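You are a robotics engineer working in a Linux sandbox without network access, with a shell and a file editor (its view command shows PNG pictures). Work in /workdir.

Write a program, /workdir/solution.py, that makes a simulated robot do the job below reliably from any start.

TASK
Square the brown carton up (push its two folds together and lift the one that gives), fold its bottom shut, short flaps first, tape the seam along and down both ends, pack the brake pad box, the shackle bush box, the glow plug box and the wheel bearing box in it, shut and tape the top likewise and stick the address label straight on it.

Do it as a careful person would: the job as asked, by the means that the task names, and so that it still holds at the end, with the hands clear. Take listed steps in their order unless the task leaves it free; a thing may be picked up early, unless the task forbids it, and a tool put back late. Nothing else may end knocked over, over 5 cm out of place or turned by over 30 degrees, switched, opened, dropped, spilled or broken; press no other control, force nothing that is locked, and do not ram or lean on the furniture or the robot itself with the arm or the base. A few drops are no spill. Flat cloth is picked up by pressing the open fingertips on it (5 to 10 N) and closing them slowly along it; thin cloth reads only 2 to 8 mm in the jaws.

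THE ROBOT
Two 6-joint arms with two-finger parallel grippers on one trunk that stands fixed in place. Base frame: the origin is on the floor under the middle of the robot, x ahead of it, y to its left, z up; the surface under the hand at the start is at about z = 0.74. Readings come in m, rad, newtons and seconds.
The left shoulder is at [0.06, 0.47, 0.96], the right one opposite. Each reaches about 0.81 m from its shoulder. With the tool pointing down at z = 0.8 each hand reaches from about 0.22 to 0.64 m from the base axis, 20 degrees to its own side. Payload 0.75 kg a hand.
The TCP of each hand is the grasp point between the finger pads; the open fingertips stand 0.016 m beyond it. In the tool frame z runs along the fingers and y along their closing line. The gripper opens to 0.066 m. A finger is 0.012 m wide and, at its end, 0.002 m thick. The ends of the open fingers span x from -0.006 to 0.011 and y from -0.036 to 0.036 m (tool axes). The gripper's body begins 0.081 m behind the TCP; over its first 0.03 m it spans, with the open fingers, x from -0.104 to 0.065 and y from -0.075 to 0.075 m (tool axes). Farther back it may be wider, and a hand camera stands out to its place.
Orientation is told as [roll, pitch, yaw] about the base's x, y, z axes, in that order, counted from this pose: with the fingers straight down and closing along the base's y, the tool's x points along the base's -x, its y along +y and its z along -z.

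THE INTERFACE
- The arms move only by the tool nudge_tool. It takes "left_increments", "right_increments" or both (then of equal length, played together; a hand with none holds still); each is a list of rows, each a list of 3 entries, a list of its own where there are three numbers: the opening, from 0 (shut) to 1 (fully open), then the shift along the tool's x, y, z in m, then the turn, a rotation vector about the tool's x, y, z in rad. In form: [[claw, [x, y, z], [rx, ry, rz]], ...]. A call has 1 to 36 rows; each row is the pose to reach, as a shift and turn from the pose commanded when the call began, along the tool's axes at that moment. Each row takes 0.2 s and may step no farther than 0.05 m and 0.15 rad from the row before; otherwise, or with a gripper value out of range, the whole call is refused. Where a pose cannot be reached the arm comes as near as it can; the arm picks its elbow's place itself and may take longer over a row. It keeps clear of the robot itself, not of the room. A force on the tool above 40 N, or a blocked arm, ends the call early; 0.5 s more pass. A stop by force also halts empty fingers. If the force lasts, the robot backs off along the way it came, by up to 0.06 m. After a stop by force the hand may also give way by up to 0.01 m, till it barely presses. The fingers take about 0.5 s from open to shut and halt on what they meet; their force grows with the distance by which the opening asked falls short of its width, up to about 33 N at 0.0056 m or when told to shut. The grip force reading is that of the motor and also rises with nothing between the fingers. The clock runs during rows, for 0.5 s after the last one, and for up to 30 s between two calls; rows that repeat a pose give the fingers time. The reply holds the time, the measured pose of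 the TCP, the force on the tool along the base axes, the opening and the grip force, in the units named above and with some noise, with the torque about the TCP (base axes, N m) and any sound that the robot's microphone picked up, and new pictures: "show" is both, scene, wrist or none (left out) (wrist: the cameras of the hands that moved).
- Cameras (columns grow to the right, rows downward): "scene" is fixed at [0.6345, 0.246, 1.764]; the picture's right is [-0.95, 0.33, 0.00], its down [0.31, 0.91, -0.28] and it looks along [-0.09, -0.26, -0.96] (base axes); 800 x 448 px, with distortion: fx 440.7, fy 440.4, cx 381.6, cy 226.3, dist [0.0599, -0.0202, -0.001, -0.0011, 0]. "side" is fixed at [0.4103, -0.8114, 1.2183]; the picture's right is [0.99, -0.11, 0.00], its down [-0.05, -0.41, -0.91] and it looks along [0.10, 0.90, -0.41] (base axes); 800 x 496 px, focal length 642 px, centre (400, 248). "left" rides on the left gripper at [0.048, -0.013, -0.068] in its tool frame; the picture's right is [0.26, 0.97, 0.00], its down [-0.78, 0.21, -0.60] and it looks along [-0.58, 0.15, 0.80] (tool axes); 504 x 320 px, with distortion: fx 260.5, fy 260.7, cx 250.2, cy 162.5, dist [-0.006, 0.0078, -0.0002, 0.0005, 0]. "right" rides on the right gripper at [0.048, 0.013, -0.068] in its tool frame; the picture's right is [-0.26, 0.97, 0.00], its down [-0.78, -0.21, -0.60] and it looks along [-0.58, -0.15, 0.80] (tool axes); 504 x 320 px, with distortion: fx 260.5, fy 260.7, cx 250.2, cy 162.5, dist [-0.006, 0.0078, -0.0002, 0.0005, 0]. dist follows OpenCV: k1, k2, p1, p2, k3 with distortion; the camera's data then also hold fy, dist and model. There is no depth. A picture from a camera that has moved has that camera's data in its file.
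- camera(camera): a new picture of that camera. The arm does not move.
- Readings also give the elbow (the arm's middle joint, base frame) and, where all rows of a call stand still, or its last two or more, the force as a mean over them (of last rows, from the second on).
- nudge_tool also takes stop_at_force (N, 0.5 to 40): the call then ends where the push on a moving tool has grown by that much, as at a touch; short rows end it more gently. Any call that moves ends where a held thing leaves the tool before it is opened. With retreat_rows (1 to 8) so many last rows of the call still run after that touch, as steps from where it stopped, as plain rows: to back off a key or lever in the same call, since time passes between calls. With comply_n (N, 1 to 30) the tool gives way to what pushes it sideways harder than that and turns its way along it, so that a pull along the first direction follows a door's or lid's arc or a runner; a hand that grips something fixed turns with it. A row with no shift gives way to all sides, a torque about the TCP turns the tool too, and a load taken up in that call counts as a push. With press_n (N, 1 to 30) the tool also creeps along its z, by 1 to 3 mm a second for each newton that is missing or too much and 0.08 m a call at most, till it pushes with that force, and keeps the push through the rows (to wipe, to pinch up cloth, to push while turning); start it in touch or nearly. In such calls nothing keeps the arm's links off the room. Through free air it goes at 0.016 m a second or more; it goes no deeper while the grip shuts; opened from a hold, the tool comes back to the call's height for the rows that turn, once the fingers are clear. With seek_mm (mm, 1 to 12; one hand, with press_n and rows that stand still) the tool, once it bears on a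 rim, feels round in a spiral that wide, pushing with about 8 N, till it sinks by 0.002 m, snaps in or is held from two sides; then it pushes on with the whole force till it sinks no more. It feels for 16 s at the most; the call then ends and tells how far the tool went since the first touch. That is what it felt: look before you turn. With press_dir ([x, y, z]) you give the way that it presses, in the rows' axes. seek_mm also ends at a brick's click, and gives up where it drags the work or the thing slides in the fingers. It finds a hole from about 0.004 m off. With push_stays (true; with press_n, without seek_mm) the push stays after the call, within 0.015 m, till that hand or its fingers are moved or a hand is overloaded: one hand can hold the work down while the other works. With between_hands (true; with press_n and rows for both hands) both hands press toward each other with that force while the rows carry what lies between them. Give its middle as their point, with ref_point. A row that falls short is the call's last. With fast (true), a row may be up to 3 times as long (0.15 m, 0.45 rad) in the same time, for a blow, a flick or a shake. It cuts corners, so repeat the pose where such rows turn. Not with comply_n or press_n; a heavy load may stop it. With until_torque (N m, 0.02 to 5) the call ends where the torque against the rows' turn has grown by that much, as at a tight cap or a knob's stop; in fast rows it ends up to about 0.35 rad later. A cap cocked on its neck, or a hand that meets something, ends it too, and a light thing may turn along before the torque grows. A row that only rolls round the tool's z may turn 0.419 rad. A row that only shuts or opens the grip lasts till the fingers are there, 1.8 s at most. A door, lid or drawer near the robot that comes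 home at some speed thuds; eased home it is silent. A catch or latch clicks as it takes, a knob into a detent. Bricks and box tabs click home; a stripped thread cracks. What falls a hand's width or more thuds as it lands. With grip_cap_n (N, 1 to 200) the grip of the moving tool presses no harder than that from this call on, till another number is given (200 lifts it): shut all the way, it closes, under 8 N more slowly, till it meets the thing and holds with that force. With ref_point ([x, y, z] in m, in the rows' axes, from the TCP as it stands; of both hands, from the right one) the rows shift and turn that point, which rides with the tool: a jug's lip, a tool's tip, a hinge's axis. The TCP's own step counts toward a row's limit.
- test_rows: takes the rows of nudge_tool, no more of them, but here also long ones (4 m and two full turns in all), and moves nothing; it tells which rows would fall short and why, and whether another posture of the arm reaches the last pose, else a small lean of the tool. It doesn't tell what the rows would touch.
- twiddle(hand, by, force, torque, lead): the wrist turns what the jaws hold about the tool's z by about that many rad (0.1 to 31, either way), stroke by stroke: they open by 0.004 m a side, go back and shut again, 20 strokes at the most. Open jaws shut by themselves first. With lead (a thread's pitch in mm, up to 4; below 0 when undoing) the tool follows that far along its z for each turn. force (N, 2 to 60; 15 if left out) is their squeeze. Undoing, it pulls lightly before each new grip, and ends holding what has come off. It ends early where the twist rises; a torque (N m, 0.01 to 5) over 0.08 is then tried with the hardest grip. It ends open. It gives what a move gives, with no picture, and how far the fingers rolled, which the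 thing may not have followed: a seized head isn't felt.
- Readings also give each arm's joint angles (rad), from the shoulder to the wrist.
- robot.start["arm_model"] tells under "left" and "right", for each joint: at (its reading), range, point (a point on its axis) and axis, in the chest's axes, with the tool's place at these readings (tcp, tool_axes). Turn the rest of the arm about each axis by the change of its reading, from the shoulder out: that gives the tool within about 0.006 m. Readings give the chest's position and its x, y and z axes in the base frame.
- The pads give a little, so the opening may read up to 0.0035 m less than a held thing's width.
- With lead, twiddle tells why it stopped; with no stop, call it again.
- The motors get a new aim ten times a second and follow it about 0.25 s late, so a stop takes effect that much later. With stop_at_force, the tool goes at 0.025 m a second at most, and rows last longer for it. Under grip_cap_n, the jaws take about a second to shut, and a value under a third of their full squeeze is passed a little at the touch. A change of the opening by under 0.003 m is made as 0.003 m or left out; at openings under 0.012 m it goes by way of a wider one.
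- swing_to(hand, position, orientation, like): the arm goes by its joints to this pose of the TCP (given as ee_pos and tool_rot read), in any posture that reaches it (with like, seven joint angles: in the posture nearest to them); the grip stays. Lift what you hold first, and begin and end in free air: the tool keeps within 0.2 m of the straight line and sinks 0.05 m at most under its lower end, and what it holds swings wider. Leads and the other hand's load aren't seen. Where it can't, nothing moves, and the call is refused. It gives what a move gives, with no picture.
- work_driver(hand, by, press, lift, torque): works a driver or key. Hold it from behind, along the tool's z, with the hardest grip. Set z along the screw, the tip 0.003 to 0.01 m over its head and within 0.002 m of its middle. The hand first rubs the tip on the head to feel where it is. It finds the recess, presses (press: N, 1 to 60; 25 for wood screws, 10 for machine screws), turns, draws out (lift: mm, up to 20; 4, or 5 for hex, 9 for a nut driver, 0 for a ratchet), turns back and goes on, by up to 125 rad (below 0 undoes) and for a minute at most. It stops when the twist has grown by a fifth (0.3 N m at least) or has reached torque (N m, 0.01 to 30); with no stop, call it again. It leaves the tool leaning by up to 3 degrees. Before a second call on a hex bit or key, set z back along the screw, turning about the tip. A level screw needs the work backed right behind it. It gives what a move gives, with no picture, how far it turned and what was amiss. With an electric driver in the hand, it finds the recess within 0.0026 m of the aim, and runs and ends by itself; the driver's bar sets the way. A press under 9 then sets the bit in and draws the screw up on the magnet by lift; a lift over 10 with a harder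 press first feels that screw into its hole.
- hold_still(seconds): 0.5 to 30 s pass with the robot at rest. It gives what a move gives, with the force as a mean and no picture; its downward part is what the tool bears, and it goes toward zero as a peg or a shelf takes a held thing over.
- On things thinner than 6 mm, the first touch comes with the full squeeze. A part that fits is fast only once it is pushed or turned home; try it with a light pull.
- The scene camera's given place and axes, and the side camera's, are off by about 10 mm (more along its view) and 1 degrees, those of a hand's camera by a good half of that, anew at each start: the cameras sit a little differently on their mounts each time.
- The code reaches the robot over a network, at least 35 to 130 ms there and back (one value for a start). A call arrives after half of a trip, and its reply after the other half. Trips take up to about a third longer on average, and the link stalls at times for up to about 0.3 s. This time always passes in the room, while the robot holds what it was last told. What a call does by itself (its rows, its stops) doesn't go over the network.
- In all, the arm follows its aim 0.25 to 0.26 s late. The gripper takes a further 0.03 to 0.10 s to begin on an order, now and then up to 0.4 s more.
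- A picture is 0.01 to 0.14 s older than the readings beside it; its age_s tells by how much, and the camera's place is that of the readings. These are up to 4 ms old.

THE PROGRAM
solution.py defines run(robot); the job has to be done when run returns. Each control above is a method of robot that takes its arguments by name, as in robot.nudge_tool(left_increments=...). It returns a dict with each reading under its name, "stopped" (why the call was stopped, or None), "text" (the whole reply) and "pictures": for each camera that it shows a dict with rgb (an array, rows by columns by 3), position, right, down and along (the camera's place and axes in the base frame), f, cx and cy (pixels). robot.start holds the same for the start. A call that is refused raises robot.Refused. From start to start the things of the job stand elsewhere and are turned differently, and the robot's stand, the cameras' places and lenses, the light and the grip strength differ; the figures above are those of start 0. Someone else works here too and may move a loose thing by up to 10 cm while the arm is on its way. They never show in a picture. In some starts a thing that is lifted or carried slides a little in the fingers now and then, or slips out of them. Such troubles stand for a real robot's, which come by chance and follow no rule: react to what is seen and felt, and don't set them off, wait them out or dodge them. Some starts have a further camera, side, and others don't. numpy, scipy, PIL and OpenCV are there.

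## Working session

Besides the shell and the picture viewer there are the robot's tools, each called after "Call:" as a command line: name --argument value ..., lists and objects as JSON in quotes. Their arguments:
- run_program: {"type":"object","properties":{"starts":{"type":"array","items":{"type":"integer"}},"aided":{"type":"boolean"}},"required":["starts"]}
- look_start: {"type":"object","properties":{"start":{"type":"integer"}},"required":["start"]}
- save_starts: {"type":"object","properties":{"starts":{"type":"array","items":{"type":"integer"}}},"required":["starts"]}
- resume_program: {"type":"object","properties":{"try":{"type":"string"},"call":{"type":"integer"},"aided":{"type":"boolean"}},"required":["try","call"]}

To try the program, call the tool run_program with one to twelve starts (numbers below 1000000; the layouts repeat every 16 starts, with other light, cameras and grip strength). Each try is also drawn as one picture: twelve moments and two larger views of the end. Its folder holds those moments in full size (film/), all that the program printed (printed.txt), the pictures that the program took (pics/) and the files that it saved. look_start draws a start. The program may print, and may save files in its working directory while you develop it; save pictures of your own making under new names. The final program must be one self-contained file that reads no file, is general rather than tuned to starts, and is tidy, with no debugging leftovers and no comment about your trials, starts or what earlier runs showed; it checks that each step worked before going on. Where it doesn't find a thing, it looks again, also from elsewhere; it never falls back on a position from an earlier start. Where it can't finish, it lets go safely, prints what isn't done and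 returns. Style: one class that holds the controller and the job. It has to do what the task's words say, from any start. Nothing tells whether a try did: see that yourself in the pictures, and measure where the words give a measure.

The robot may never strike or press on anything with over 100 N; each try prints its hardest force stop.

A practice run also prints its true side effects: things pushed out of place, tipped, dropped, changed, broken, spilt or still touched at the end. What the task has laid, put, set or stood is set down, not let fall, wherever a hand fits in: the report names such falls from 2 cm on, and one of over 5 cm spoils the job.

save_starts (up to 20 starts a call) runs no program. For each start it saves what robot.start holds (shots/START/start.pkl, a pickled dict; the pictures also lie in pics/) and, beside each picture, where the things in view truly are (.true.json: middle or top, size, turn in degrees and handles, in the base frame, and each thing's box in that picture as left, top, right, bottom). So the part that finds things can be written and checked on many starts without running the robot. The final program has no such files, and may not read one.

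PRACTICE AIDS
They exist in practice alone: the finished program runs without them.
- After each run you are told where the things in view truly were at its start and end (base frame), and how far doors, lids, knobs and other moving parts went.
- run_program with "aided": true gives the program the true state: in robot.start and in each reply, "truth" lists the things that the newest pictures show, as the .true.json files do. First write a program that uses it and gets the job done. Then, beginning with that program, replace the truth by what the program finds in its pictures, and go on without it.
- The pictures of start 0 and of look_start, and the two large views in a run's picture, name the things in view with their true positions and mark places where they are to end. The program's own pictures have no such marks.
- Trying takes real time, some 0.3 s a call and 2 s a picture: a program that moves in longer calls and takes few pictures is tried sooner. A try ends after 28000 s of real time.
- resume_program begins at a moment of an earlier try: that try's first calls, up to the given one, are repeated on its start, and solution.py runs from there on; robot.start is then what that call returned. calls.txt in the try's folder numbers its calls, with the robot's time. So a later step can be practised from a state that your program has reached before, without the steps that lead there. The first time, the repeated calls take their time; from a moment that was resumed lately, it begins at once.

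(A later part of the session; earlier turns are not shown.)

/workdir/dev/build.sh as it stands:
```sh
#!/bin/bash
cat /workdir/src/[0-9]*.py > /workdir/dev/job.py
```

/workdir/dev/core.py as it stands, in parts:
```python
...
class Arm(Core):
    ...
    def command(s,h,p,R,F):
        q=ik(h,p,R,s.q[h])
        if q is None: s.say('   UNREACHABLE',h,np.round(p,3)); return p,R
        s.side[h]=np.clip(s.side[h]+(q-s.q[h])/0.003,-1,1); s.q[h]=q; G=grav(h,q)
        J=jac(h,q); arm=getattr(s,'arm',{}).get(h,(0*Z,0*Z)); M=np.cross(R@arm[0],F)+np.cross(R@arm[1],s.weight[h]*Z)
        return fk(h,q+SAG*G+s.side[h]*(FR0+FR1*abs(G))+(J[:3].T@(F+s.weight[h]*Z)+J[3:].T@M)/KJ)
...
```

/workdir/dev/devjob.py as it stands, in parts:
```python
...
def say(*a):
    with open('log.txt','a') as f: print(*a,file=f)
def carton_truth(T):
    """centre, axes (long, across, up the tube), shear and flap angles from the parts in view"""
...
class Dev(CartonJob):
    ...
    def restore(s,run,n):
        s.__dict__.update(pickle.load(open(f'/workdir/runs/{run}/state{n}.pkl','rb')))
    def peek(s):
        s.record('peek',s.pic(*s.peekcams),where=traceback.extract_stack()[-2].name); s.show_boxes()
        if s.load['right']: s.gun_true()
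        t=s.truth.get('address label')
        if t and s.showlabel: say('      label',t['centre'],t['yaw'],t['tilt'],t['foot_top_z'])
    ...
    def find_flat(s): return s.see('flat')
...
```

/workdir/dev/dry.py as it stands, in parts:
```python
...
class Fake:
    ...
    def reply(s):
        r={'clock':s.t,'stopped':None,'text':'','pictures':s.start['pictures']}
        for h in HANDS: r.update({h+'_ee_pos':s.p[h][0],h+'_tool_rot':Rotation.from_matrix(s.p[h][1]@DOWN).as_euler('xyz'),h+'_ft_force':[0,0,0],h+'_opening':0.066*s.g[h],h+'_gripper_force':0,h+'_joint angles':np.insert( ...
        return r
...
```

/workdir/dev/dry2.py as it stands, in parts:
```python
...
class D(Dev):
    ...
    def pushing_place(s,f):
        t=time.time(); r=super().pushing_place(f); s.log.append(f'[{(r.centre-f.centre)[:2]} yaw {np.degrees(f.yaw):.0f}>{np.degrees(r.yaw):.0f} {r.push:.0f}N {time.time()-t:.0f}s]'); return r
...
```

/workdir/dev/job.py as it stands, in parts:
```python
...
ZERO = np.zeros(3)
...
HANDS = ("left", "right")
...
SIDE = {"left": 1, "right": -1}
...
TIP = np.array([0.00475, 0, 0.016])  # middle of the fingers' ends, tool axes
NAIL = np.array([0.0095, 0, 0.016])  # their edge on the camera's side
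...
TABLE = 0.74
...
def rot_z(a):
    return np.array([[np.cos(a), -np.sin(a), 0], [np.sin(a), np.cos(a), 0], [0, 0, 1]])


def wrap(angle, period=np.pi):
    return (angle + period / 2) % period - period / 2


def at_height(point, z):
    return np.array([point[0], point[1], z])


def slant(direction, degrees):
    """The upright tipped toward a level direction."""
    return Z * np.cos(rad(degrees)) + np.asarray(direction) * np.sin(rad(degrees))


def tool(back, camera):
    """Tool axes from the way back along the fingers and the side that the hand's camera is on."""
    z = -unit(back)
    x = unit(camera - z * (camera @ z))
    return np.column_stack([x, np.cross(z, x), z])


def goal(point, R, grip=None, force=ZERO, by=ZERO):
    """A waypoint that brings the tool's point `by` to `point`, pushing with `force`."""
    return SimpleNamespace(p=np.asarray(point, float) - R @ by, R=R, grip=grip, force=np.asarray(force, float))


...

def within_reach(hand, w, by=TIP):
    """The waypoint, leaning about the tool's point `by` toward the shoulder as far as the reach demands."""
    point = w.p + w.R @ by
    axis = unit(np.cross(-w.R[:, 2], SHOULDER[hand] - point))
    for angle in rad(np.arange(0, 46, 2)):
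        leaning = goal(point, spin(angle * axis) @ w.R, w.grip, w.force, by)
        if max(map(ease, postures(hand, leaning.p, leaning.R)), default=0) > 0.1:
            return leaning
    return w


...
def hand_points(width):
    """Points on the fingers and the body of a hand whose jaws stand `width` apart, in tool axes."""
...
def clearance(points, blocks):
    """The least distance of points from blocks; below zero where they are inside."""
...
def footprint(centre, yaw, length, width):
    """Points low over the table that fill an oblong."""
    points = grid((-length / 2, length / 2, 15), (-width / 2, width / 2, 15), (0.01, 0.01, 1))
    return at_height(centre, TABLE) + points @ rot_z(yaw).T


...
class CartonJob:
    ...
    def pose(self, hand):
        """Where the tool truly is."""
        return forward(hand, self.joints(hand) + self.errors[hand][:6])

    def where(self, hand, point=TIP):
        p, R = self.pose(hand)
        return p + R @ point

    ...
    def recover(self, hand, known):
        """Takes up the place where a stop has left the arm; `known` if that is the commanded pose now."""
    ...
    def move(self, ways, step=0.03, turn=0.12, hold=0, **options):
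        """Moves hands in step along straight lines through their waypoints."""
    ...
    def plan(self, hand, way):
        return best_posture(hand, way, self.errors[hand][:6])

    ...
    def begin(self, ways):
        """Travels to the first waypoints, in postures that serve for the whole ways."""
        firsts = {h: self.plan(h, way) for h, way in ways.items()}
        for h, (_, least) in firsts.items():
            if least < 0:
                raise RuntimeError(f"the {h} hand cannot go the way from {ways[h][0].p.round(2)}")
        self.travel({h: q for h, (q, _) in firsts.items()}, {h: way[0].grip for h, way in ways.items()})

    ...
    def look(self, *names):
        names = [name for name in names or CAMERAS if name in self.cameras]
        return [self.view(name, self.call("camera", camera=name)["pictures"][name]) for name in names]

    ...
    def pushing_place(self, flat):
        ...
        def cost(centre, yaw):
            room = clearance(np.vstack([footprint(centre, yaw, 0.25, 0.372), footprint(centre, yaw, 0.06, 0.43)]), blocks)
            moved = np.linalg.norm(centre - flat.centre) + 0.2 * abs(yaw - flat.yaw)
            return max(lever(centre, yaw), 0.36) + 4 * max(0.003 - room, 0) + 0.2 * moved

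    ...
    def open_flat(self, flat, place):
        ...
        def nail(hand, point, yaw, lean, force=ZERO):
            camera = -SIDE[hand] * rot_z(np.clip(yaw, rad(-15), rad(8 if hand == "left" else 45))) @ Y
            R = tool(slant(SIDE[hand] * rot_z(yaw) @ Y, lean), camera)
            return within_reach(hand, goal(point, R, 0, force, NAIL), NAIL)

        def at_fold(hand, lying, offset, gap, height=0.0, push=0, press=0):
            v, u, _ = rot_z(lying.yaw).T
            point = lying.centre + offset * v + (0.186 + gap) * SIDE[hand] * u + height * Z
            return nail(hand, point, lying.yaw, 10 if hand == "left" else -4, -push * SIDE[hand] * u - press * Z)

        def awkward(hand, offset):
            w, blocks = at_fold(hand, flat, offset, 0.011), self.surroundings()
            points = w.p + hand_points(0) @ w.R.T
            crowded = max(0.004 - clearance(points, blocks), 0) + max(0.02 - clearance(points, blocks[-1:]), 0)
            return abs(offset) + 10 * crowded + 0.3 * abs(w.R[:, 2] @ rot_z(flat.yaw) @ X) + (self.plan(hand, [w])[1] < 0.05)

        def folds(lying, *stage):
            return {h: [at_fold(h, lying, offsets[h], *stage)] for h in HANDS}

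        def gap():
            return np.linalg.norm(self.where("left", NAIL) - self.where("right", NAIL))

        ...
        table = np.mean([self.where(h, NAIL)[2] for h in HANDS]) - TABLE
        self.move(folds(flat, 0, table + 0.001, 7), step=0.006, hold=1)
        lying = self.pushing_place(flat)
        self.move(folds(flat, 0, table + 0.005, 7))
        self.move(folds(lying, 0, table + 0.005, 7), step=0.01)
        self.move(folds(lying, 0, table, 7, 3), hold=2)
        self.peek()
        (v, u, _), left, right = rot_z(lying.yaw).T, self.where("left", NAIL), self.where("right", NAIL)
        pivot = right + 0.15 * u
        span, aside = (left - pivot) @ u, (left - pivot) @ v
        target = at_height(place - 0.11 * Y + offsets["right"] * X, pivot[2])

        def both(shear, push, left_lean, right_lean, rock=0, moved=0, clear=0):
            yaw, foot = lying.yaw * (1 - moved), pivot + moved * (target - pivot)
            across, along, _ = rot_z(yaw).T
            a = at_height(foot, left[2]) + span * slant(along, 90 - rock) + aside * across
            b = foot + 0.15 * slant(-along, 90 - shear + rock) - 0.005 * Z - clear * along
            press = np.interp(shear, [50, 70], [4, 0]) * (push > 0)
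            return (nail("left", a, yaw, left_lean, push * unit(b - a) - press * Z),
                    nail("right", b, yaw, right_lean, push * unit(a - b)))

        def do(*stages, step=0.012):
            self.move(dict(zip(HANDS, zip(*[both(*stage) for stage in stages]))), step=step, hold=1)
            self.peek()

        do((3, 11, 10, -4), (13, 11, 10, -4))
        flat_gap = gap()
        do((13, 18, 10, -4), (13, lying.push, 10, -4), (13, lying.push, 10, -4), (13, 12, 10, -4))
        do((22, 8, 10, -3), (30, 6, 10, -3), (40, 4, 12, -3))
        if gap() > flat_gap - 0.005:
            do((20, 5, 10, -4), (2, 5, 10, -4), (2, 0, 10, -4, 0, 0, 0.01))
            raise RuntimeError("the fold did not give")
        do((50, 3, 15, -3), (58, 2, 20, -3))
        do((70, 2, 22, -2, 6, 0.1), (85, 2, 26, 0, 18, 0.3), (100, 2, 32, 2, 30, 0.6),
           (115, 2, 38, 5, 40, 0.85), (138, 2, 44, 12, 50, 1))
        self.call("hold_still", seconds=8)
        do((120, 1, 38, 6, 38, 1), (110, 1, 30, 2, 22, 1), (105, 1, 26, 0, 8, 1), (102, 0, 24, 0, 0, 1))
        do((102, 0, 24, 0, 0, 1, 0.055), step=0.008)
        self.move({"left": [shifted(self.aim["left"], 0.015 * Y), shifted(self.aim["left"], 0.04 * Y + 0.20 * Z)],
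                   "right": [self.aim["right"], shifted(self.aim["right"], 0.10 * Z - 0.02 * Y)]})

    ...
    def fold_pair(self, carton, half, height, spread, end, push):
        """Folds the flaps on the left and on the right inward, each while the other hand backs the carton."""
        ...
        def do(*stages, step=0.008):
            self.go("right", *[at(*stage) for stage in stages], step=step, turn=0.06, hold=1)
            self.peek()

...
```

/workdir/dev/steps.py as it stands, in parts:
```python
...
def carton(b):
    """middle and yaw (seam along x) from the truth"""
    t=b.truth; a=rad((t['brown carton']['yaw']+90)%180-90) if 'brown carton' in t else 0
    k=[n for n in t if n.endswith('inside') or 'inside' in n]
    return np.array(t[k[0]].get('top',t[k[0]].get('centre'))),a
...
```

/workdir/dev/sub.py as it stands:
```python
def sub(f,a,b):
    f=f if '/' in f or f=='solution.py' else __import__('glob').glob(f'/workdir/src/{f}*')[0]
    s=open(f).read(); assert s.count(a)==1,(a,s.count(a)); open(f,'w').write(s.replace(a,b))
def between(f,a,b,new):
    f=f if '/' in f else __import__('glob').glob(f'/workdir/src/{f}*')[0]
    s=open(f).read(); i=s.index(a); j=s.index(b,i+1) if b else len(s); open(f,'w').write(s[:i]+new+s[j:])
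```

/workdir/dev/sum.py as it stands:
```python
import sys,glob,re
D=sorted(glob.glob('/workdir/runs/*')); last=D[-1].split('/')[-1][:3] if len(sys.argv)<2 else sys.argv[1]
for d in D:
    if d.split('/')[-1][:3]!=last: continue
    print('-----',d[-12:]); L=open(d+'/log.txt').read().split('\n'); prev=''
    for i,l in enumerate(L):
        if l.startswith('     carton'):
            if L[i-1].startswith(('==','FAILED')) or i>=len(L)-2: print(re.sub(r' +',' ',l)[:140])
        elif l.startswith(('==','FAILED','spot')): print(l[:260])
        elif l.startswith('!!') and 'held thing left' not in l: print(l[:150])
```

Call:
run_program --starts '[11,9]' --aided true

```text
start 11: the program ran to its end; ended at 102 s after 60 calls; force stops 0; side effects: carton is still touched; carton left is still touched; picture: runs/116_start11/film.png
truly, at the start (base frame, m): brown carton middle [0.42, -0.2, 0.742], turned -121.0 degrees; brake pad box middle [0.254, 0.094, 0.759], turned 94.0 degrees; brown carton inside top [0.382, -0.177, 0.818], turned -121.0 degrees; shackle bush box middle [0.588, 0.168, 0.76], turned 123.0 degrees; glow plug box middle [0.345, 0.042, 0.752], turned 115.0 degrees; wheel bearing box middle [0.454, -0.004, 0.751], turned -84.0 degrees; address label middle [0.34, 0.179, 0.815], turned -85.0 degrees; label feeder middle [0.366, 0.182, 0.777], turned -85.0 degrees; brown carton back bottom flap middle [0.268, -0.284, 0.751], turned to 0.0 degrees (shut 90.0, open 0.0); brown carton back wall middle [0.344, -0.329, 0.751], turned to 178.0 degrees (shut 90.0, open 0.0); brown carton front bottom flap middle [0.344, -0.155, 0.742], turned to 0.0 degrees (shut 90.0, open 0.0); brown carton left bottom flap middle [0.365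, -0.126, 0.748], turned to 0.0 degrees (shut 90.0, open 0.0); brown carton left wall middle [0.438, -0.169, 0.748], turned to 2.0 degrees (shut 90.0, open 0.0); brown carton right bottom flap middle [0.253, -0.316, 0.744], turned to -0.0 degrees (shut 90.0, open 0.0); brown carton right wall middle [0.326, -0.359, 0.744], turned to 2.0 degrees (shut 90.0, open 0.0); brown carton back top flap middle [0.421, -0.374, 0.751], turned to 0.0 degrees (shut 90.0, open 0.0)
truly, at the end (base frame, m): brown carton middle [0.369, -0.19, 0.742], turned -93.0 degrees; brake pad box middle [0.254, 0.094, 0.759], turned 94.0 degrees; brown carton inside top [0.325, -0.187, 0.818], turned -93.0 degrees; shackle bush box middle [0.588, 0.168, 0.76], turned 123.0 degrees; glow plug box middle [0.345, 0.042, 0.752], turned 115.0 degrees; wheel bearing box middle [0.454, -0.004, 0.751], turned -84.0 degrees; address label middle [0.34, 0.179, 0.815], turned -85.0 degrees; brown carton left wall middle [0.371, -0.155, 0.748], turned to 2.0 degrees (shut 90.0, open 0.0); brown carton right wall middle [0.358, -0.375, 0.744], turned to 2.0 degrees (shut 90.0, open 0.0); brown carton left bottom flap middle [0.286, -0.15, 0.748], turned to -0.0 degrees (shut 90.0, open 0.0); red tape gun middle [0.415, -0.533, 0.769], turned -2.0 degrees; brown carton right bottom flap middle [0.274, -0.369, 0.744], turned to -0.0 degrees (shut 90.0, open 0.0); brown carton back wall middle [0.36, -0.339, 0.751], turned to 178.0 degrees (shut 90.0, open 0.0); brown carton front bottom flap middle [0.28, -0.184, 0.742], turned to 0.1 degrees (shut 90.0, open 0.0); brown carton left top flap middle [0.456, -0.16, 0.748], turned to 0.0 degrees (shut 90.0, open 0.0); brown carton back bottom flap middle [0.272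, -0.334, 0.751], turned to 0.0 degrees (shut 90.0, open 0.0)
truly, parts that move: brown carton back bottom flap turns from 90 (shut) to 0 (open) degrees: 0 at the start, 0 to 0 on the way, 0 at the end; brown carton back wall turns from 90 (shut) to 0 (open) degrees: 178 at the start, 177.9 to 178 on the way, 178 at the end; brown carton front bottom flap turns from 90 (shut) to 0 (open) degrees: 0 at the start, 0 to 0.1 on the way, 0.1 at the end; brown carton left bottom flap turns from 90 (shut) to 0 (open) degrees: 0 at the start, 0 to 0 on the way, -0 at the end; brown carton left wall turns from 90 (shut) to 0 (open) degrees: 2 at the start, 2 to 2.1 on the way, 2 at the end; brown carton right bottom flap turns from 90 (shut) to 0 (open) degrees: -0 at the start, -0 to -0 on the way, -0 at the end; brown carton right wall turns from 90 (shut) to 0 (open) degrees: 2 at the start, 2 to 2.1 on the way, 2 at the end; brown carton back top flap turns from 90 (shut) to 0 (open) degrees: 0 at the start, 0 to 0 on the way, 0 at the end

start 9: the program ran to its end; ended at 282 s after 154 calls; force stops 1, the hardest at 40 N; side effects: carton back bottom is still touched; picture: runs/116_start9/film.png
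truly, at the start (base frame, m): brown carton middle [0.392, -0.118, 0.742], turned -92.0 degrees; brake pad box middle [0.341, 0.061, 0.759], turned 0.0 degrees; brown carton inside top [0.348, -0.117, 0.818], turned -92.0 degrees; shackle bush box middle [0.467, 0.051, 0.76], turned 166.0 degrees; glow plug box middle [0.479, 0.233, 0.752], turned 91.0 degrees; wheel bearing box middle [0.565, 0.058, 0.751], turned -85.0 degrees; address label middle [0.334, 0.188, 0.815], turned -89.0 degrees; label feeder middle [0.36, 0.188, 0.777], turned -89.0 degrees; brown carton left bottom flap middle [0.308, -0.081, 0.748], turned to 0.0 degrees (shut 90.0, open 0.0); brown carton front bottom flap middle [0.304, -0.116, 0.742], turned to 0.0 degrees (shut 90.0, open 0.0); brown carton left wall middle [0.393, -0.083, 0.748], turned to 2.0 degrees (shut 90.0, open 0.0); brown carton back bottom flap middle [0.299, -0.266, 0.751], turned to 0.0 degrees (shut 90.0, open 0.0); brown carton back wall middle [0.388, -0.268, 0.751], turned to 178.0 degrees (shut 90.0, open 0.0); brown carton left top flap middle [0.478, -0.086, 0.748], turned to 0.0 degrees (shut 90.0, open 0.0); brown carton front top flap middle [0.481, -0.121, 0.742], turned to 0.0 degrees (shut 90.0, open 0.0); brown carton back top flap middle [0.477, -0.271, 0.751], turned to 0.0 degrees (shut 90.0, open 0.0)
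truly, at the end (base frame, m): brown carton middle [0.364, -0.206, 0.87], turned -6.0 degrees; brake pad box middle [0.341, 0.061, 0.759], turned 0.0 degrees; brown carton inside top [0.372, -0.129, 0.913], turned -6.0 degrees; shackle bush box middle [0.467, 0.051, 0.76], turned 166.0 degrees; glow plug box middle [0.479, 0.233, 0.752], turned 91.0 degrees; wheel bearing box middle [0.565, 0.058, 0.751], turned -85.0 degrees; address label middle [0.334, 0.188, 0.815], turned -89.0 degrees; brown carton front bottom flap middle [0.364, -0.203, 0.959], turned to 0.8 degrees (shut 90.0, open 0.0); brown carton left bottom flap middle [0.285, -0.122, 0.953], turned to 0.5 degrees (shut 90.0, open 0.0); brown carton back bottom flap middle [0.427, -0.062, 0.955], turned to -2.0 degrees (shut 90.0, open 0.0); brown carton left wall middle [0.284, -0.124, 0.868], turned to 71.1 degrees (shut 90.0, open 0.0); brown carton back wall middle [0.427, -0.066, 0.866], turned to 108.9 degrees (shut 90.0, open 0.0); brown carton right bottom flap middle [0.501, -0.143, 0.953], turned to 10.0 degrees (shut 90.0, open 0.0); brown carton right wall middle [0.506, -0.148, 0.868], turned to 71.1 degrees (shut 90.0, open 0.0); brown carton left top flap middle [0.283, -0.126, 0.783], turned to -1.2 degrees (shut 90.0, open 0.0); brown carton front top flap middle [0.364, -0.208, 0.781], turned to -0.2 degrees (shut 90.0, open 0.0)
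truly, parts that move: brown carton left bottom flap turns from 90 (shut) to 0 (open) degrees: 0 at the start, 0 to 16 on the way, 0.5 at the end; brown carton front bottom flap turns from 90 (shut) to 0 (open) degrees: 0 at the start, -2.5 to 0.8 on the way, 0.8 at the end; brown carton left wall turns from 90 (shut) to 0 (open) degrees: 2 at the start, 2 to 135 on the way, 71.1 at the end; brown carton back bottom flap turns from 90 (shut) to 0 (open) degrees: 0 at the start, -4.7 to 0 on the way, -2 at the end; brown carton back wall turns from 90 (shut) to 0 (open) degrees: 178 at the start, 45 to 178 on the way, 108.9 at the end; brown carton left top flap turns from 90 (shut) to 0 (open) degrees: 0 at the start, -1.3 to 0 on the way, -1.2 at the end; brown carton front top flap turns from 90 (shut) to 0 (open) degrees: 0 at the start, -1 to 2.6 on the way, -0.2 at the end; brown carton back top flap turns from 90 (shut) to 0 (open) degrees: 0 at the start, 0 to 3.5 on the way, 0.9 at the end
```

```bash
cd /workdir; python3 dev/sum.py
```

```text
----- /116_start11
spot [ 0.385 -0.155  0.74 ]
== 0 square the carton up
 carton [ 0.383 -0.263 0.746] long [-0.51 -0.86 0. ] up [ 0.86 -0.51 -0. ] shear 2.0 bb=0 rb=-0 bt=0 rt=-0 res 0.003
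FAILED RuntimeError('the fold did not give') ['square_up', 'open_flat']
 carton [ 0.364 -0.265 0.747] long [-0.06 -1. -0.01] up [ 1. -0.06 0. ] shear 2.0 bb=0 fb=0 lb=-0 rb=-0 lt=0 res 0.003
----- s/116_start9
spot [ 0.385 -0.135  0.74 ]
== 0 square the carton up
 carton [ 0.39 -0.193 0.746] long [-0.03 -1. -0.01] up [ 1. -0.03 -0. ] shear 2.0 bb=0 rb=-0 bt=0 rt=-0 res 0.002
== 1 fold the bottom's short flaps
 carton [ 0.38 -0.134 0.866] long [-0.01 -1. 0. ] up [ 0. -0. -1.] shear 89.4 bb=-1 fb=0 lb=-0 rb=-0 res 0.001
== 2 shut and tape the bottom
 carton [ 0.379 -0.14 0.867] long [ 0.97 -0.26 0. ] up [ 0. 0. -1.] shear 80.9 bb=-1 fb=0 lb=2 rb=12 res 0.001
!! 153 stopped in row 10 (left hand): the force on the tool passed its limit at 40 N (the readings are from after the stop); the commanded pose is now
FAILED RuntimeError('a move ended early: stopped in row 10 (left hand): the force on the tool passed its limit at 40 N (the readings are from after the stop); the commanded pose is now the measured one') ['<lambda>', 'tape', 'hold_flaps', 'go', 'move', 'play',
 carton [ 0.395 -0.136 0.868] long [ 0.99 -0.1 0. ] up [-0. -0.03 -1. ] shear 71.1 bb=-2 fb=1 lb=0 rb=10 ft=-0 lt=-1 res 0.001
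```

```bash
cd /workdir; cat > dev/lg.sh <<'E'
#!/bin/bash
# lg.sh try from to : compact log between call numbers
awk -v a=$2 -v b=$3 '/^[0-9]+ t/{n=$1} /^!! /{n=$2} n>=a && n<=b' /workdir/runs/$1/log.txt | grep -v "${V:-brake \[\|glow  \[\|shack \[\|wheel \[\|FAILED\|SAVED}" | sed 's/ o0.000//g; s/ t[0-9]* / /; s/ res [0-9.]*//; s/; the commanded pose.*//; s/\([^0-9]\)0\./\1./g' | tr -s ' ' | cut -c1-${W:-170}
E
bash dev/lg.sh 116_start11 46 60; echo; bash dev/lg.sh 116_start9 80 122
```

```text
46 open_flat l:[.458,-.066,.756] e[1,-1,5] F[-3,4,16] r:[.272,-.443,.757] e[-6,-1,0] F[-3,0,18]
47 open_flat l:[.449,-.077,.756] e[-2,-3,2] F[8,1,-2] r:[.283,-.435,.761] e[-1,-3,0] F[-5,-9,-4]
48 open_flat l:[.449,-.076,.756] e[-2,-2,-2] F[-4,17,4] r:[.284,-.434,.764] e[1,-2,0] F[-3,-9,-5]
49 open_flat l:[.344,-.067,.762] e[-3,-2,0] F[-4,14,0] r:[.352,-.457,.764] e[1,1,0] F[-4,-6,2]
50 open_flat l:[.345,-.068,.759] e[-3,-3,2] F[1,7,9] r:[.352,-.458,.76] e[2,0,0] F[-3,-7,9]
 carton [ .365 -.264 .746] long [-.05 -1. -.01] up [ 1. -.05 .01] shear 2.0 fb=0 lb=-0 rb=-0 lt=0 rt=-0
52 open_flat l:[.344,-.068,.759] e[0,0,0] F[-4,20,6] r:[.354,-.456,.788] e[1,-2,-1] F[0,-14,-4]
 carton [ .365 -.263 .76 ] long [-.05 -1. .06] up [ 1. -.05 .01] shear 2.0 fb=0 lb=-0 rb=-0 lt=0 rt=-0
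54 open_flat l:[.344,-.067,.759] e[0,0,0] F[0,14,7] r:[.355,-.455,.79] e[2,-1,2] F[2,-14,-2]
 carton [ .366 -.262 .761] long [-.04 -1. .07] up [ 1. -.04 .01] shear 2.1 fb=0 lb=-0 rb=-0 lt=0 rt=-0
56 open_flat l:[.345,-.064,.758] e[1,4,0] F[4,-1,4] r:[.358,-.44,.853] e[3,-17,2] F[1,-17,1]
 carton [ .368 -.253 .792] long [-.04 -.97 .24] up [ 1. -.03 .01] shear 2.1 fb=0 lb=-0 rb=-0 lt=0 rt=-0
58 open_flat l:[.345,-.069,.759] e[1,-1,0] F[-2,5,3] r:[.35,-.467,.76] e[-2,1,0] F[1,1,0]
 carton [ .364 -.265 .747] long [-.06 -1. -.01] up [ 1. -.06 . ] shear 2.0 bb=0 fb=0 lb=-0 rb=-0 lt=0
 carton [ .364 -.265 .747] long [-.06 -1. -.01] up [ 1. -.06 . ] shear 2.0 bb=0 fb=0 lb=-0 rb=-0 lt=0

80 let_go r:[.472,-.135,1.021] e[-1,0,-1] F[-1,0,-4] o.032
81 park l:[.364,.175,1.079] e[-1,0,-1] F[3,-4,1] o.066 r:[.366,-.447,1.08] e[1,-2,0] F[5,2,2] o.066
== 1 fold the bottom's short flaps
 carton [ .38 -.134 .866] long [-.01 -1. . ] up [ . -. -1.] shear 89.4 bb=-1 fb=0 lb=-0 rb=-0
87 fold_pair l:[.382,.036,1.029] e[1,-2,-1] F[0,0,2] r:[.379,-.306,1.028] e[1,0,-1] F[0,0,2]
88 fold_pair l:[.381,.015,.975] e[0,-2,1] F[1,0,4] r:[.381,-.286,.973] e[3,-1,-2] F[1,-1,3]
89 fold_pair l:[.382,-.003,.906] e[1,-1,-1] F[-4,6,1] r:[.38,-.267,.908] e[1,0,0] F[-3,-1,0]
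90 fold_pair l:[.385,-.064,.932] e[4,-1,16] F[-1,5,17]
 carton [ .36 -.159 .866] long [ .47 -.88 . ] up [-. -. -1.] shear 47.6 bb=-4 fb=-1 lb=5 rb=-0 lt=0 rt=-0
92 fold_pair l:[.379,-.0,.904] e[-2,1,-3] F[-4,4,1]
93 fold_pair r:[.382,-.209,.919] e[3,-3,3] F[-2,-3,13]
 carton [ .367 -.106 .866] long [ .6 -.8 -. ] up [-. . -1.] shear 48.4 bb=-1 fb=-1 lb=1 rb=1 lt=0 rt=-0
95 fold_pair r:[.379,-.266,.907] e[1,1,-1] F[-5,-2,1]
96 fold_pair l:[.384,.037,1.007] e[3,-1,-3] F[-1,0,-4] r:[.378,-.306,1.009] e[0,-1,-1] F[-1,0,-4]
98 park l:[.365,.174,1.079] e[0,-1,-1] F[0,0,-3] o.066 r:[.365,-.446,1.08] e[0,-1,0] F[0,0,-4] o.066
 carton [ .368 -.129 .866] long [ .6 -.8 . ] up [ . -. -1.] shear 65.1 bb=-1 fb=-1 lb=1 rb=1
103 crease l:[.317,-.031,1.027] e[0,-1,-1] F[-2,9,-2] o.066
104 crease l:[.322,-.044,.92] e[-1,-6,23] F[0,-7,17] o.066
105 crease l:[.325,-.046,.923] e[-1,-5,26] F[1,-7,14] o.040
106 crease l:[.321,-.038,.922] e[1,-4,25] F[2,-7,13] o.021
107 crease l:[.318,-.036,.922] e[0,-4,25] F[2,-6,14] o.014
 carton [ .362 -.14 .87 ] long [ .52 -.85 .04] up [ .02 -.03 -1. ] shear 70.2 bb=-1 fb=-1 lb=4 rb=1 bt=1 ft=1 lt=0
109 crease l:[.321,-.032,1.028] e[2,0,1] F[5,-12,2] o.059
110 park l:[.365,.176,1.078] e[0,1,-2] F[5,-5,2] o.066
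111 crease r:[.445,-.203,1.027] e[-1,0,-1] F[-6,-2,-2] o.066
112 crease r:[.442,-.198,.895] e[0,-1,-2] F[2,0,3] o.066
113 crease r:[.439,-.196,.894] e[-1,-2,-3] F[-1,-1,1] o.040
114 crease r:[.442,-.201,.893] e[-3,0,-4] F[-3,-1,1] o.020
115 crease r:[.445,-.203,.893] e[-2,1,-3] F[-4,-1,0] o.014
 carton [ .417 -.192 .866] long [ .05 -1. -. ] up [-. . -1.] shear 81.0 bb=-1 fb=-1 lb=2 rb=12 bt=1 rt=-0
117 crease r:[.445,-.203,1.028] e[0,-2,-1] F[-1,0,-3] o.059
118 park r:[.364,-.445,1.078] e[-1,0,-2] F[5,1,2] o.066
 carton [ .417 -.192 .867] long [ .05 -1. . ] up [ . -. -1.] shear 81.0 bb=-1 fb=-1 lb=2 rb=12 rt=-0
```

```bash
cd /workdir; python3 - <<'E'
import sys; sys.path.insert(0,'dev')
from sub import *
between('62','    def fold_pair','    def crease','''    def fold_pair(self, carton, half, height, spread, end, push):
        """Folds the flaps on the left and on the right inward together, each with a shut hand."""
        axes = rot_z(wrap(carton.yaw, np.pi / 2))

        def both(angle, gap=0.0, force=push, radius=0.055):
            poses = []
            for h in HANDS:
                out = SIDE[h] * axes[:, 1]
                R, normal = tool(slant(out, 47), -out), slant(out, 90 - angle)
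                point = at_height(carton.centre, height) + half * out + radius * slant(-out, angle)
                poses.append(goal(point + normal * (0.002 + gap + TIP[0] * abs(normal @ R[:, 0])), R, 0,
                                  -force * normal, TIP))
            return poses

        before = [both(0, spread + 0.04, 0, 0.11), both(0, spread + 0.02, 0, 0.055 - spread / 3)]
        fold = [both(angle, 0, push * angle / end) for angle in np.linspace(0, end, 6)]
        self.begin(dict(zip(HANDS, zip(*before, *fold))))
        self.move(dict(zip(HANDS, zip(*before))))
        self.move(dict(zip(HANDS, zip(*fold))), step=0.012, hold=1)
        self.peek()
        self.move(dict(zip(HANDS, zip(both(75, 0, 2), both(55, 0, 1), both(45, 0.04, 0)))), step=0.02)

''')
E
bash dev/build.sh; cp solution.py dev/sol_all.py
cat > solution.py <<'E'
import sys; sys.path.insert(0,'/workdir/dev')
from devjob import *
def run(robot):
    j=Dev(robot); j.restore('116_start11',60 if 0 else 38); j.showcams=(); j.quiet=True; self=j
    j.reply=robot.start; 
    for h in HANDS: j.recover(h,False)
    for h in HANDS: j.aim[h].grip=0; j.command[h].grip=0
    flat=j.find_flat(); v,u,_=rot_z(flat.yaw).T
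    def nail(hand, point, lean, force=ZERO):
        return goal(point, tool(slant(SIDE[hand] * u, lean), -SIDE[hand]*u), 0, force, NAIL)
    def go(ll,rl,gap,zl,zr,f,dl,dr=0,hold=1):
        j.move({'left':[nail('left',flat.centre+(0.186+gap)*u+zl*Z,ll,-f*u-dl*Z)],'right':[nail('right',flat.centre-(0.186+gap)*u+zr*Z,rl,f*u-dr*Z)]},step=0.01,hold=hold)
    go(20,-4,0.011,0.02,0.02,0,0); 
    for f in (8,11,14,18,22):
        for ll,rl,zr in ((14,-4,0),(20,-4,0),(20,-15,0),(20,8,0.008),(27,-15,0)):
            try:
                go(ll,rl,0.008,0.01,0.01,0,0); go(ll,rl,0.008,0.003,0,0,3,3); tl,tr=[j.where(h,NAIL)[2]-TABLE for h in HANDS]
                go(ll,rl,0,tl,tr+zr,6,3); z=[j.where(h,NAIL)[2]-TABLE for h in HANDS]; go(ll,rl,0,tl,0.035,min(f,11),3); go(ll,rl,0,tl,0.035,f,3,hold=2)
                j.look('scene','side'); c=carton_truth(j.truth); say(f,ll,rl,'touch %.1f %.1f seat %.1f %.1f'%(tl*1e3,tr*1e3,z[0]*1e3,z[1]*1e3),'Fr %.0f'%(j.reply['right_ft_force']@u),'shear',c.shear,'tilt %.2f'%c.R[2,0])
                if c.shear>4: return
                go(ll,rl,0,tl,0.004,5,3)
            except RuntimeError as e: say(f,ll,rl,str(e)[:80])
E
```

```text
(no output)
```

Call:
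resume_program --try "116_start11" --call 59 --aided true

```text
start 11: the program ran to its end; ended at 199 s after 94 calls; force stops 0; side effects: carton is still touched; carton back is still touched; carton left is still touched; picture: runs/117_start11/film.png
truly, at the start (base frame, m): brown carton middle [0.42, -0.2, 0.742], turned -121.0 degrees; brake pad box middle [0.254, 0.094, 0.759], turned 94.0 degrees; brown carton inside top [0.382, -0.177, 0.818], turned -121.0 degrees; shackle bush box middle [0.588, 0.168, 0.76], turned 123.0 degrees; glow plug box middle [0.345, 0.042, 0.752], turned 115.0 degrees; wheel bearing box middle [0.454, -0.004, 0.751], turned -84.0 degrees; address label middle [0.34, 0.179, 0.815], turned -85.0 degrees; label feeder middle [0.366, 0.182, 0.777], turned -85.0 degrees; brown carton back bottom flap middle [0.268, -0.284, 0.751], turned to 0.0 degrees (shut 90.0, open 0.0); brown carton back wall middle [0.344, -0.329, 0.751], turned to 178.0 degrees (shut 90.0, open 0.0); brown carton front bottom flap middle [0.344, -0.155, 0.742], turned to 0.0 degrees (shut 90.0, open 0.0); brown carton left bottom flap middle [0.365, -0.126, 0.748], turned to 0.0 degrees (shut 90.0, open 0.0); brown carton left wall middle [0.438, -0.169, 0.748], turned to 2.0 degrees (shut 90.0, open 0.0); brown carton right bottom flap middle [0.253, -0.316, 0.744], turned to -0.0 degrees (shut 90.0, open 0.0); brown carton right wall middle [0.326, -0.359, 0.744], turned to 2.0 degrees (shut 90.0, open 0.0); brown carton back top flap middle [0.421, -0.374, 0.751], turned to 0.0 degrees (shut 90.0, open 0.0)
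truly, at the end (base frame, m): brown carton middle [0.347, -0.19, 0.742], turned -92.0 degrees; brake pad box middle [0.254, 0.094, 0.759], turned 94.0 degrees; brown carton inside top [0.302, -0.189, 0.819], turned -92.0 degrees; shackle bush box middle [0.588, 0.168, 0.76], turned 123.0 degrees; glow plug box middle [0.345, 0.042, 0.752], turned 115.0 degrees; wheel bearing box middle [0.454, -0.004, 0.751], turned -84.0 degrees; address label middle [0.34, 0.179, 0.815], turned -85.0 degrees; brown carton left wall middle [0.348, -0.152, 0.766], turned to 15.6 degrees (shut 90.0, open 0.0); brown carton right wall middle [0.34, -0.373, 0.762], turned to 15.6 degrees (shut 90.0, open 0.0); brown carton left top flap middle [0.433, -0.155, 0.766], turned to 0.0 degrees (shut 90.0, open 0.0); brown carton right top flap middle [0.425, -0.376, 0.762], turned to 0.1 degrees (shut 90.0, open 0.0); red tape gun middle [0.415, -0.533, 0.769], turned -2.0 degrees; brown carton back wall middle [0.342, -0.335, 0.786], turned to 164.4 degrees (shut 90.0, open 0.0); brown carton left bottom flap middle [0.263, -0.149, 0.766], turned to 0.0 degrees (shut 90.0, open 0.0); brown carton right bottom flap middle [0.256, -0.37, 0.762], turned to 0.0 degrees (shut 90.0, open 0.0); brown carton back top flap middle [0.43, -0.338, 0.786], turned to -0.1 degrees (shut 90.0, open 0.0)
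truly, parts that move: brown carton back bottom flap turns from 90 (shut) to 0 (open) degrees: 0 at the start, 0 to 0 on the way, 0 at the end; brown carton back wall turns from 90 (shut) to 0 (open) degrees: 178 at the start, 164.4 to 178 on the way, 164.4 at the end; brown carton front bottom flap turns from 90 (shut) to 0 (open) degrees: 0 at the start, 0 to 0.1 on the way, 0.1 at the end; brown carton left bottom flap turns from 90 (shut) to 0 (open) degrees: 0 at the start, 0 to 0 on the way, 0 at the end; brown carton left wall turns from 90 (shut) to 0 (open) degrees: 2 at the start, 2 to 15.6 on the way, 15.6 at the end; brown carton right bottom flap turns from 90 (shut) to 0 (open) degrees: -0 at the start, -0 to -0 on the way, 0 at the end; brown carton right wall turns from 90 (shut) to 0 (open) degrees: 2 at the start, 2 to 15.6 on the way, 15.6 at the end; brown carton back top flap turns from 90 (shut) to 0 (open) degrees: 0 at the start, -0.2 to 0 on the way, -0.1 at the end
```

```bash
cd /workdir; cat $(ls -d runs/* | tail -1)/log.txt | cut -c1-150
```

```text
     carton [ 0.364 -0.265  0.747] long [-0.06 -1.   -0.01] up [ 1.   -0.06  0.  ] shear 2.0 bb=0 fb=0 lb=-0 rb=-0 lt=0 res 0.003
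8 14 -4 touch 3.7 0.5 seat 3.9 1.0 Fr -7 shear 2.0 tilt 0.09
8 20 -4 touch 4.8 0.4 seat 5.0 0.7 Fr -10 shear 2.0 tilt 0.08
8 20 -15 touch 5.0 0.5 seat 5.1 0.9 Fr -8 shear 2.0 tilt 0.08
8 20 8 touch 4.8 1.9 seat 5.1 9.7 Fr -5 shear 2.0 tilt 0.06
8 27 -15 touch 6.3 0.6 seat 6.4 0.8 Fr -9 shear 2.0 tilt 0.08
11 14 -4 touch 3.6 0.5 seat 4.0 0.6 Fr -9 shear 2.0 tilt 0.08
11 20 -4 touch 4.9 0.2 seat 5.4 0.4 Fr -13 shear 2.0 tilt 0.08
11 20 -15 touch 5.0 0.3 seat 5.1 0.6 Fr -13 shear 2.0 tilt 0.09
11 20 8 touch 5.1 2.0 seat 5.2 9.3 Fr -9 shear 2.0 tilt 0.06
11 27 -15 touch 6.2 0.3 seat 6.4 0.7 Fr -10 shear 2.0 tilt 0.08
14 14 -4 touch 3.6 0.3 seat 3.8 0.7 Fr -12 shear 15.6 tilt -0.01
```

```bash
cd /workdir; python3 - <<'E'
import sys; sys.path.insert(0,'dev')
from sub import *
sub('10','def within_reach(hand, w, by=TIP):','def within_reach(hand, w, by=TIP, margin=0.1):')
sub('10','default=0) > 0.1:','default=0) > margin:')
sub('60','return within_reach(hand, goal(point, R, 0, force, NAIL), NAIL)','return within_reach(hand, goal(point, R, 0, force, NAIL), NAIL, 0.05)')
sub('60','''height=0.0, push=0, press=0):''','''height=0.0, push=0, press=0):''')
sub('60','''return nail(hand, point, lying.yaw, 10 if hand == "left" else -4,''','''return nail(hand, point, lying.yaw, 15 if hand == "left" else -4,''')
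sub('60','(self.plan(hand, [w])[1] < 0.05)','(self.plan(hand, [w])[1] < 0.01)')
between('60','        def gap():','        pivot = right','''        def seat(lying, gap):
            """Sets both nails on the table beside the folds; the right one then pushes the carton up to the left one."""
            u = rot_z(lying.yaw) @ Y
            self.move(folds(lying, gap, 0, 0, 3), step=0.012, hold=1)
            self.move({"left": [nail("left", self.where("left", NAIL), lying.yaw, 15, -6 * u - 4 * Z)],
                       "right": [nail("right", self.where("right", NAIL) + 2 * gap * u + 0.001 * Z, lying.yaw, -4, 6 * u)]},
                      step=0.01, hold=2)

        def gap():
            return np.linalg.norm(self.where("left", NAIL) - self.where("right", NAIL))

        offsets = {h: min((0, -0.015, 0.015, -0.03, 0.03), key=lambda offset: awkward(h, offset)) for h in HANDS}
        self.begin({h: [at_fold(h, flat, offsets[h], 0.011, height) for height in (0.12, 0.02)] for h in HANDS})
        self.move(folds(flat, 0.011, 0.02))
        seat(flat, 0.011)
        lying = self.pushing_place(flat)
        self.move(folds(flat, 0, 0.008, 7), step=0.006)
        self.move(folds(lying, 0, 0.008, 7), step=0.01)
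        self.move(folds(lying, 0, 0.005, 3))
        self.move(folds(lying, 0.006, 0.005))
        seat(lying, 0.006)
        self.peek()
        (v, u, _), left, right = rot_z(lying.yaw).T, self.where("left", NAIL), self.where("right", NAIL)
''')
between('60','        do((3, 11','        do((70, 2','''        do((3, 10, 15, -4), (14, 10, 15, -4))
        flat_gap = gap()
        do((14, 18, 15, -4), (14, lying.push, 15, -4), (14, lying.push, 15, -4), (14, 12, 15, -4))
        do((22, 8, 15, -3), (30, 6, 15, -3), (40, 4, 15, -3))
        if gap() > flat_gap - 0.005:
            do((20, 5, 15, -4), (2, 5, 15, -4), (2, 0, 15, -4, 0, 0, 0.01))
            raise RuntimeError("the fold did not give")
        do((50, 3, 17, -3), (58, 2, 20, -3))
''')
E
bash dev/build.sh; cp dev/sol_all.py solution.py; (python3 dev/dry2.py 1 4 > /tmp/a.txt 2>&1 & python3 dev/dry2.py 9 11 > /tmp/b.txt 2>&1; wait); cat /tmp/a.txt /tmp/b.txt | cut -c1-260
```

```text
1 spot [ 0.385 -0.135] t824 [[-0.006  0.   ] yaw 29>4 25N 0s] {}
4 spot [ 0.385 -0.155] t818 [[-0.019  0.   ] yaw 8>8 25N 0s] {'flip:l feeder': 5, 'run_tape.hold_side:l feeder': 5}
9 spot [ 0.385 -0.135] t849 [[0.004 0.   ] yaw -2>0 25N 0s] {'open_flat.seat:l brake ': -2, 'open_flat.seat:l feeder': -11, 'open_flat:l feeder': -9, 'open_flat:l brake ': 6}
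11 spot [ 0.385 -0.155] t769 [[-0.013  0.   ] yaw -31>-4 25N 1s] {'open_flat.seat:l wheel ': 4, 'move_box.pick:r feeder': 4}
```

```bash
cd /workdir; python3 - <<'E'
import sys; sys.path.insert(0,'dev')
from sub import *
sub('60','''15 if hand == "left" else -4,''','''left_lean(lying) if hand == "left" else -4,''')
sub('60','''lying.yaw, 15, -6 * u''','''lying.yaw, left_lean(lying), -6 * u''')
sub('60','''        def at_fold(''','''        def left_lean(lying):
            return 6 if lying is flat else 15  # which brings the nail to the seam between the two layers

        def at_fold(''')
sub('60','''            room = clearance(np.vstack([footprint(centre, yaw, 0.25, 0.372), footprint(centre, yaw, 0.06, 0.43)]), blocks)
''','''            hands = [goal(centre + 0.192 * out, tool(slant(out, lean), -out), by=NAIL)
                     for out, lean in ((rot_z(yaw) @ Y, 15), (rot_z(yaw) @ -Y, -4))]
            room = clearance(np.vstack([footprint(centre, yaw, 0.25, 0.372)] + [w.p + hand_points(0) @ w.R.T for w in hands]), blocks)
''')
sub('60','max(0.003 - room, 0)','max(0.005 - room, 0)')
E
bash dev/build.sh; (python3 dev/dry2.py 1 4 2 7 6 > /tmp/a.txt 2>&1 & python3 dev/dry2.py 9 11 15 0 5 > /tmp/b.txt 2>&1; wait); cat /tmp/a.txt /tmp/b.txt | cut -c1-260
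```

```text
1 spot [ 0.385 -0.135] t824 [[-0.006  0.   ] yaw 29>4 25N 1s] {}
4 spot [ 0.385 -0.155] t818 [[-0.019  0.   ] yaw 8>8 25N 1s] {'flip:l feeder': 5, 'run_tape.hold_side:l feeder': 5}
2 spot [ 0.385 -0.135] t842 [[-0.007  0.   ] yaw 15>0 25N 1s] {'open_flat:r gun': 2, 'open_flat.seat:r gun': -3}
7 spot [ 0.395 -0.129] t799 [[-0.065 -0.04 ] yaw -11>0 25N 1s] {'open_flat.seat:l wheel ': 5, 'move_box.pick:l feeder': -3}
6 spot [ 0.385 -0.135] t822 [[-0.005 -0.01 ] yaw 11>12 25N 1s] {'open_flat:l feeder': 5}
9 spot [ 0.385 -0.135] t849 [[ 0.004 -0.03 ] yaw -2>0 25N 1s] {'open_flat.seat:l brake ': 3, 'open_flat.seat:l feeder': 5}
11 spot [ 0.385 -0.155] t769 [[-0.013  0.   ] yaw -31>-4 25N 1s] {'move_box.pick:r feeder': 4}
15 spot [ 0.385 -0.145] t772 [[-0.007  0.   ] yaw 0>0 25N 1s] {'open_flat.seat:l wheel ': 4}
0 spot [ 0.395 -0.129] t801 [[-0.031  0.   ] yaw -3>0 25N 1s] {'open_flat.seat:l glow p': 4, 'open_flat.seat:l brake ': 5, 'open_flat:l feeder': 5}
5 spot [ 0.385 -0.135] t851 [[0. 0.] yaw 16>0 25N 1s] {}
```

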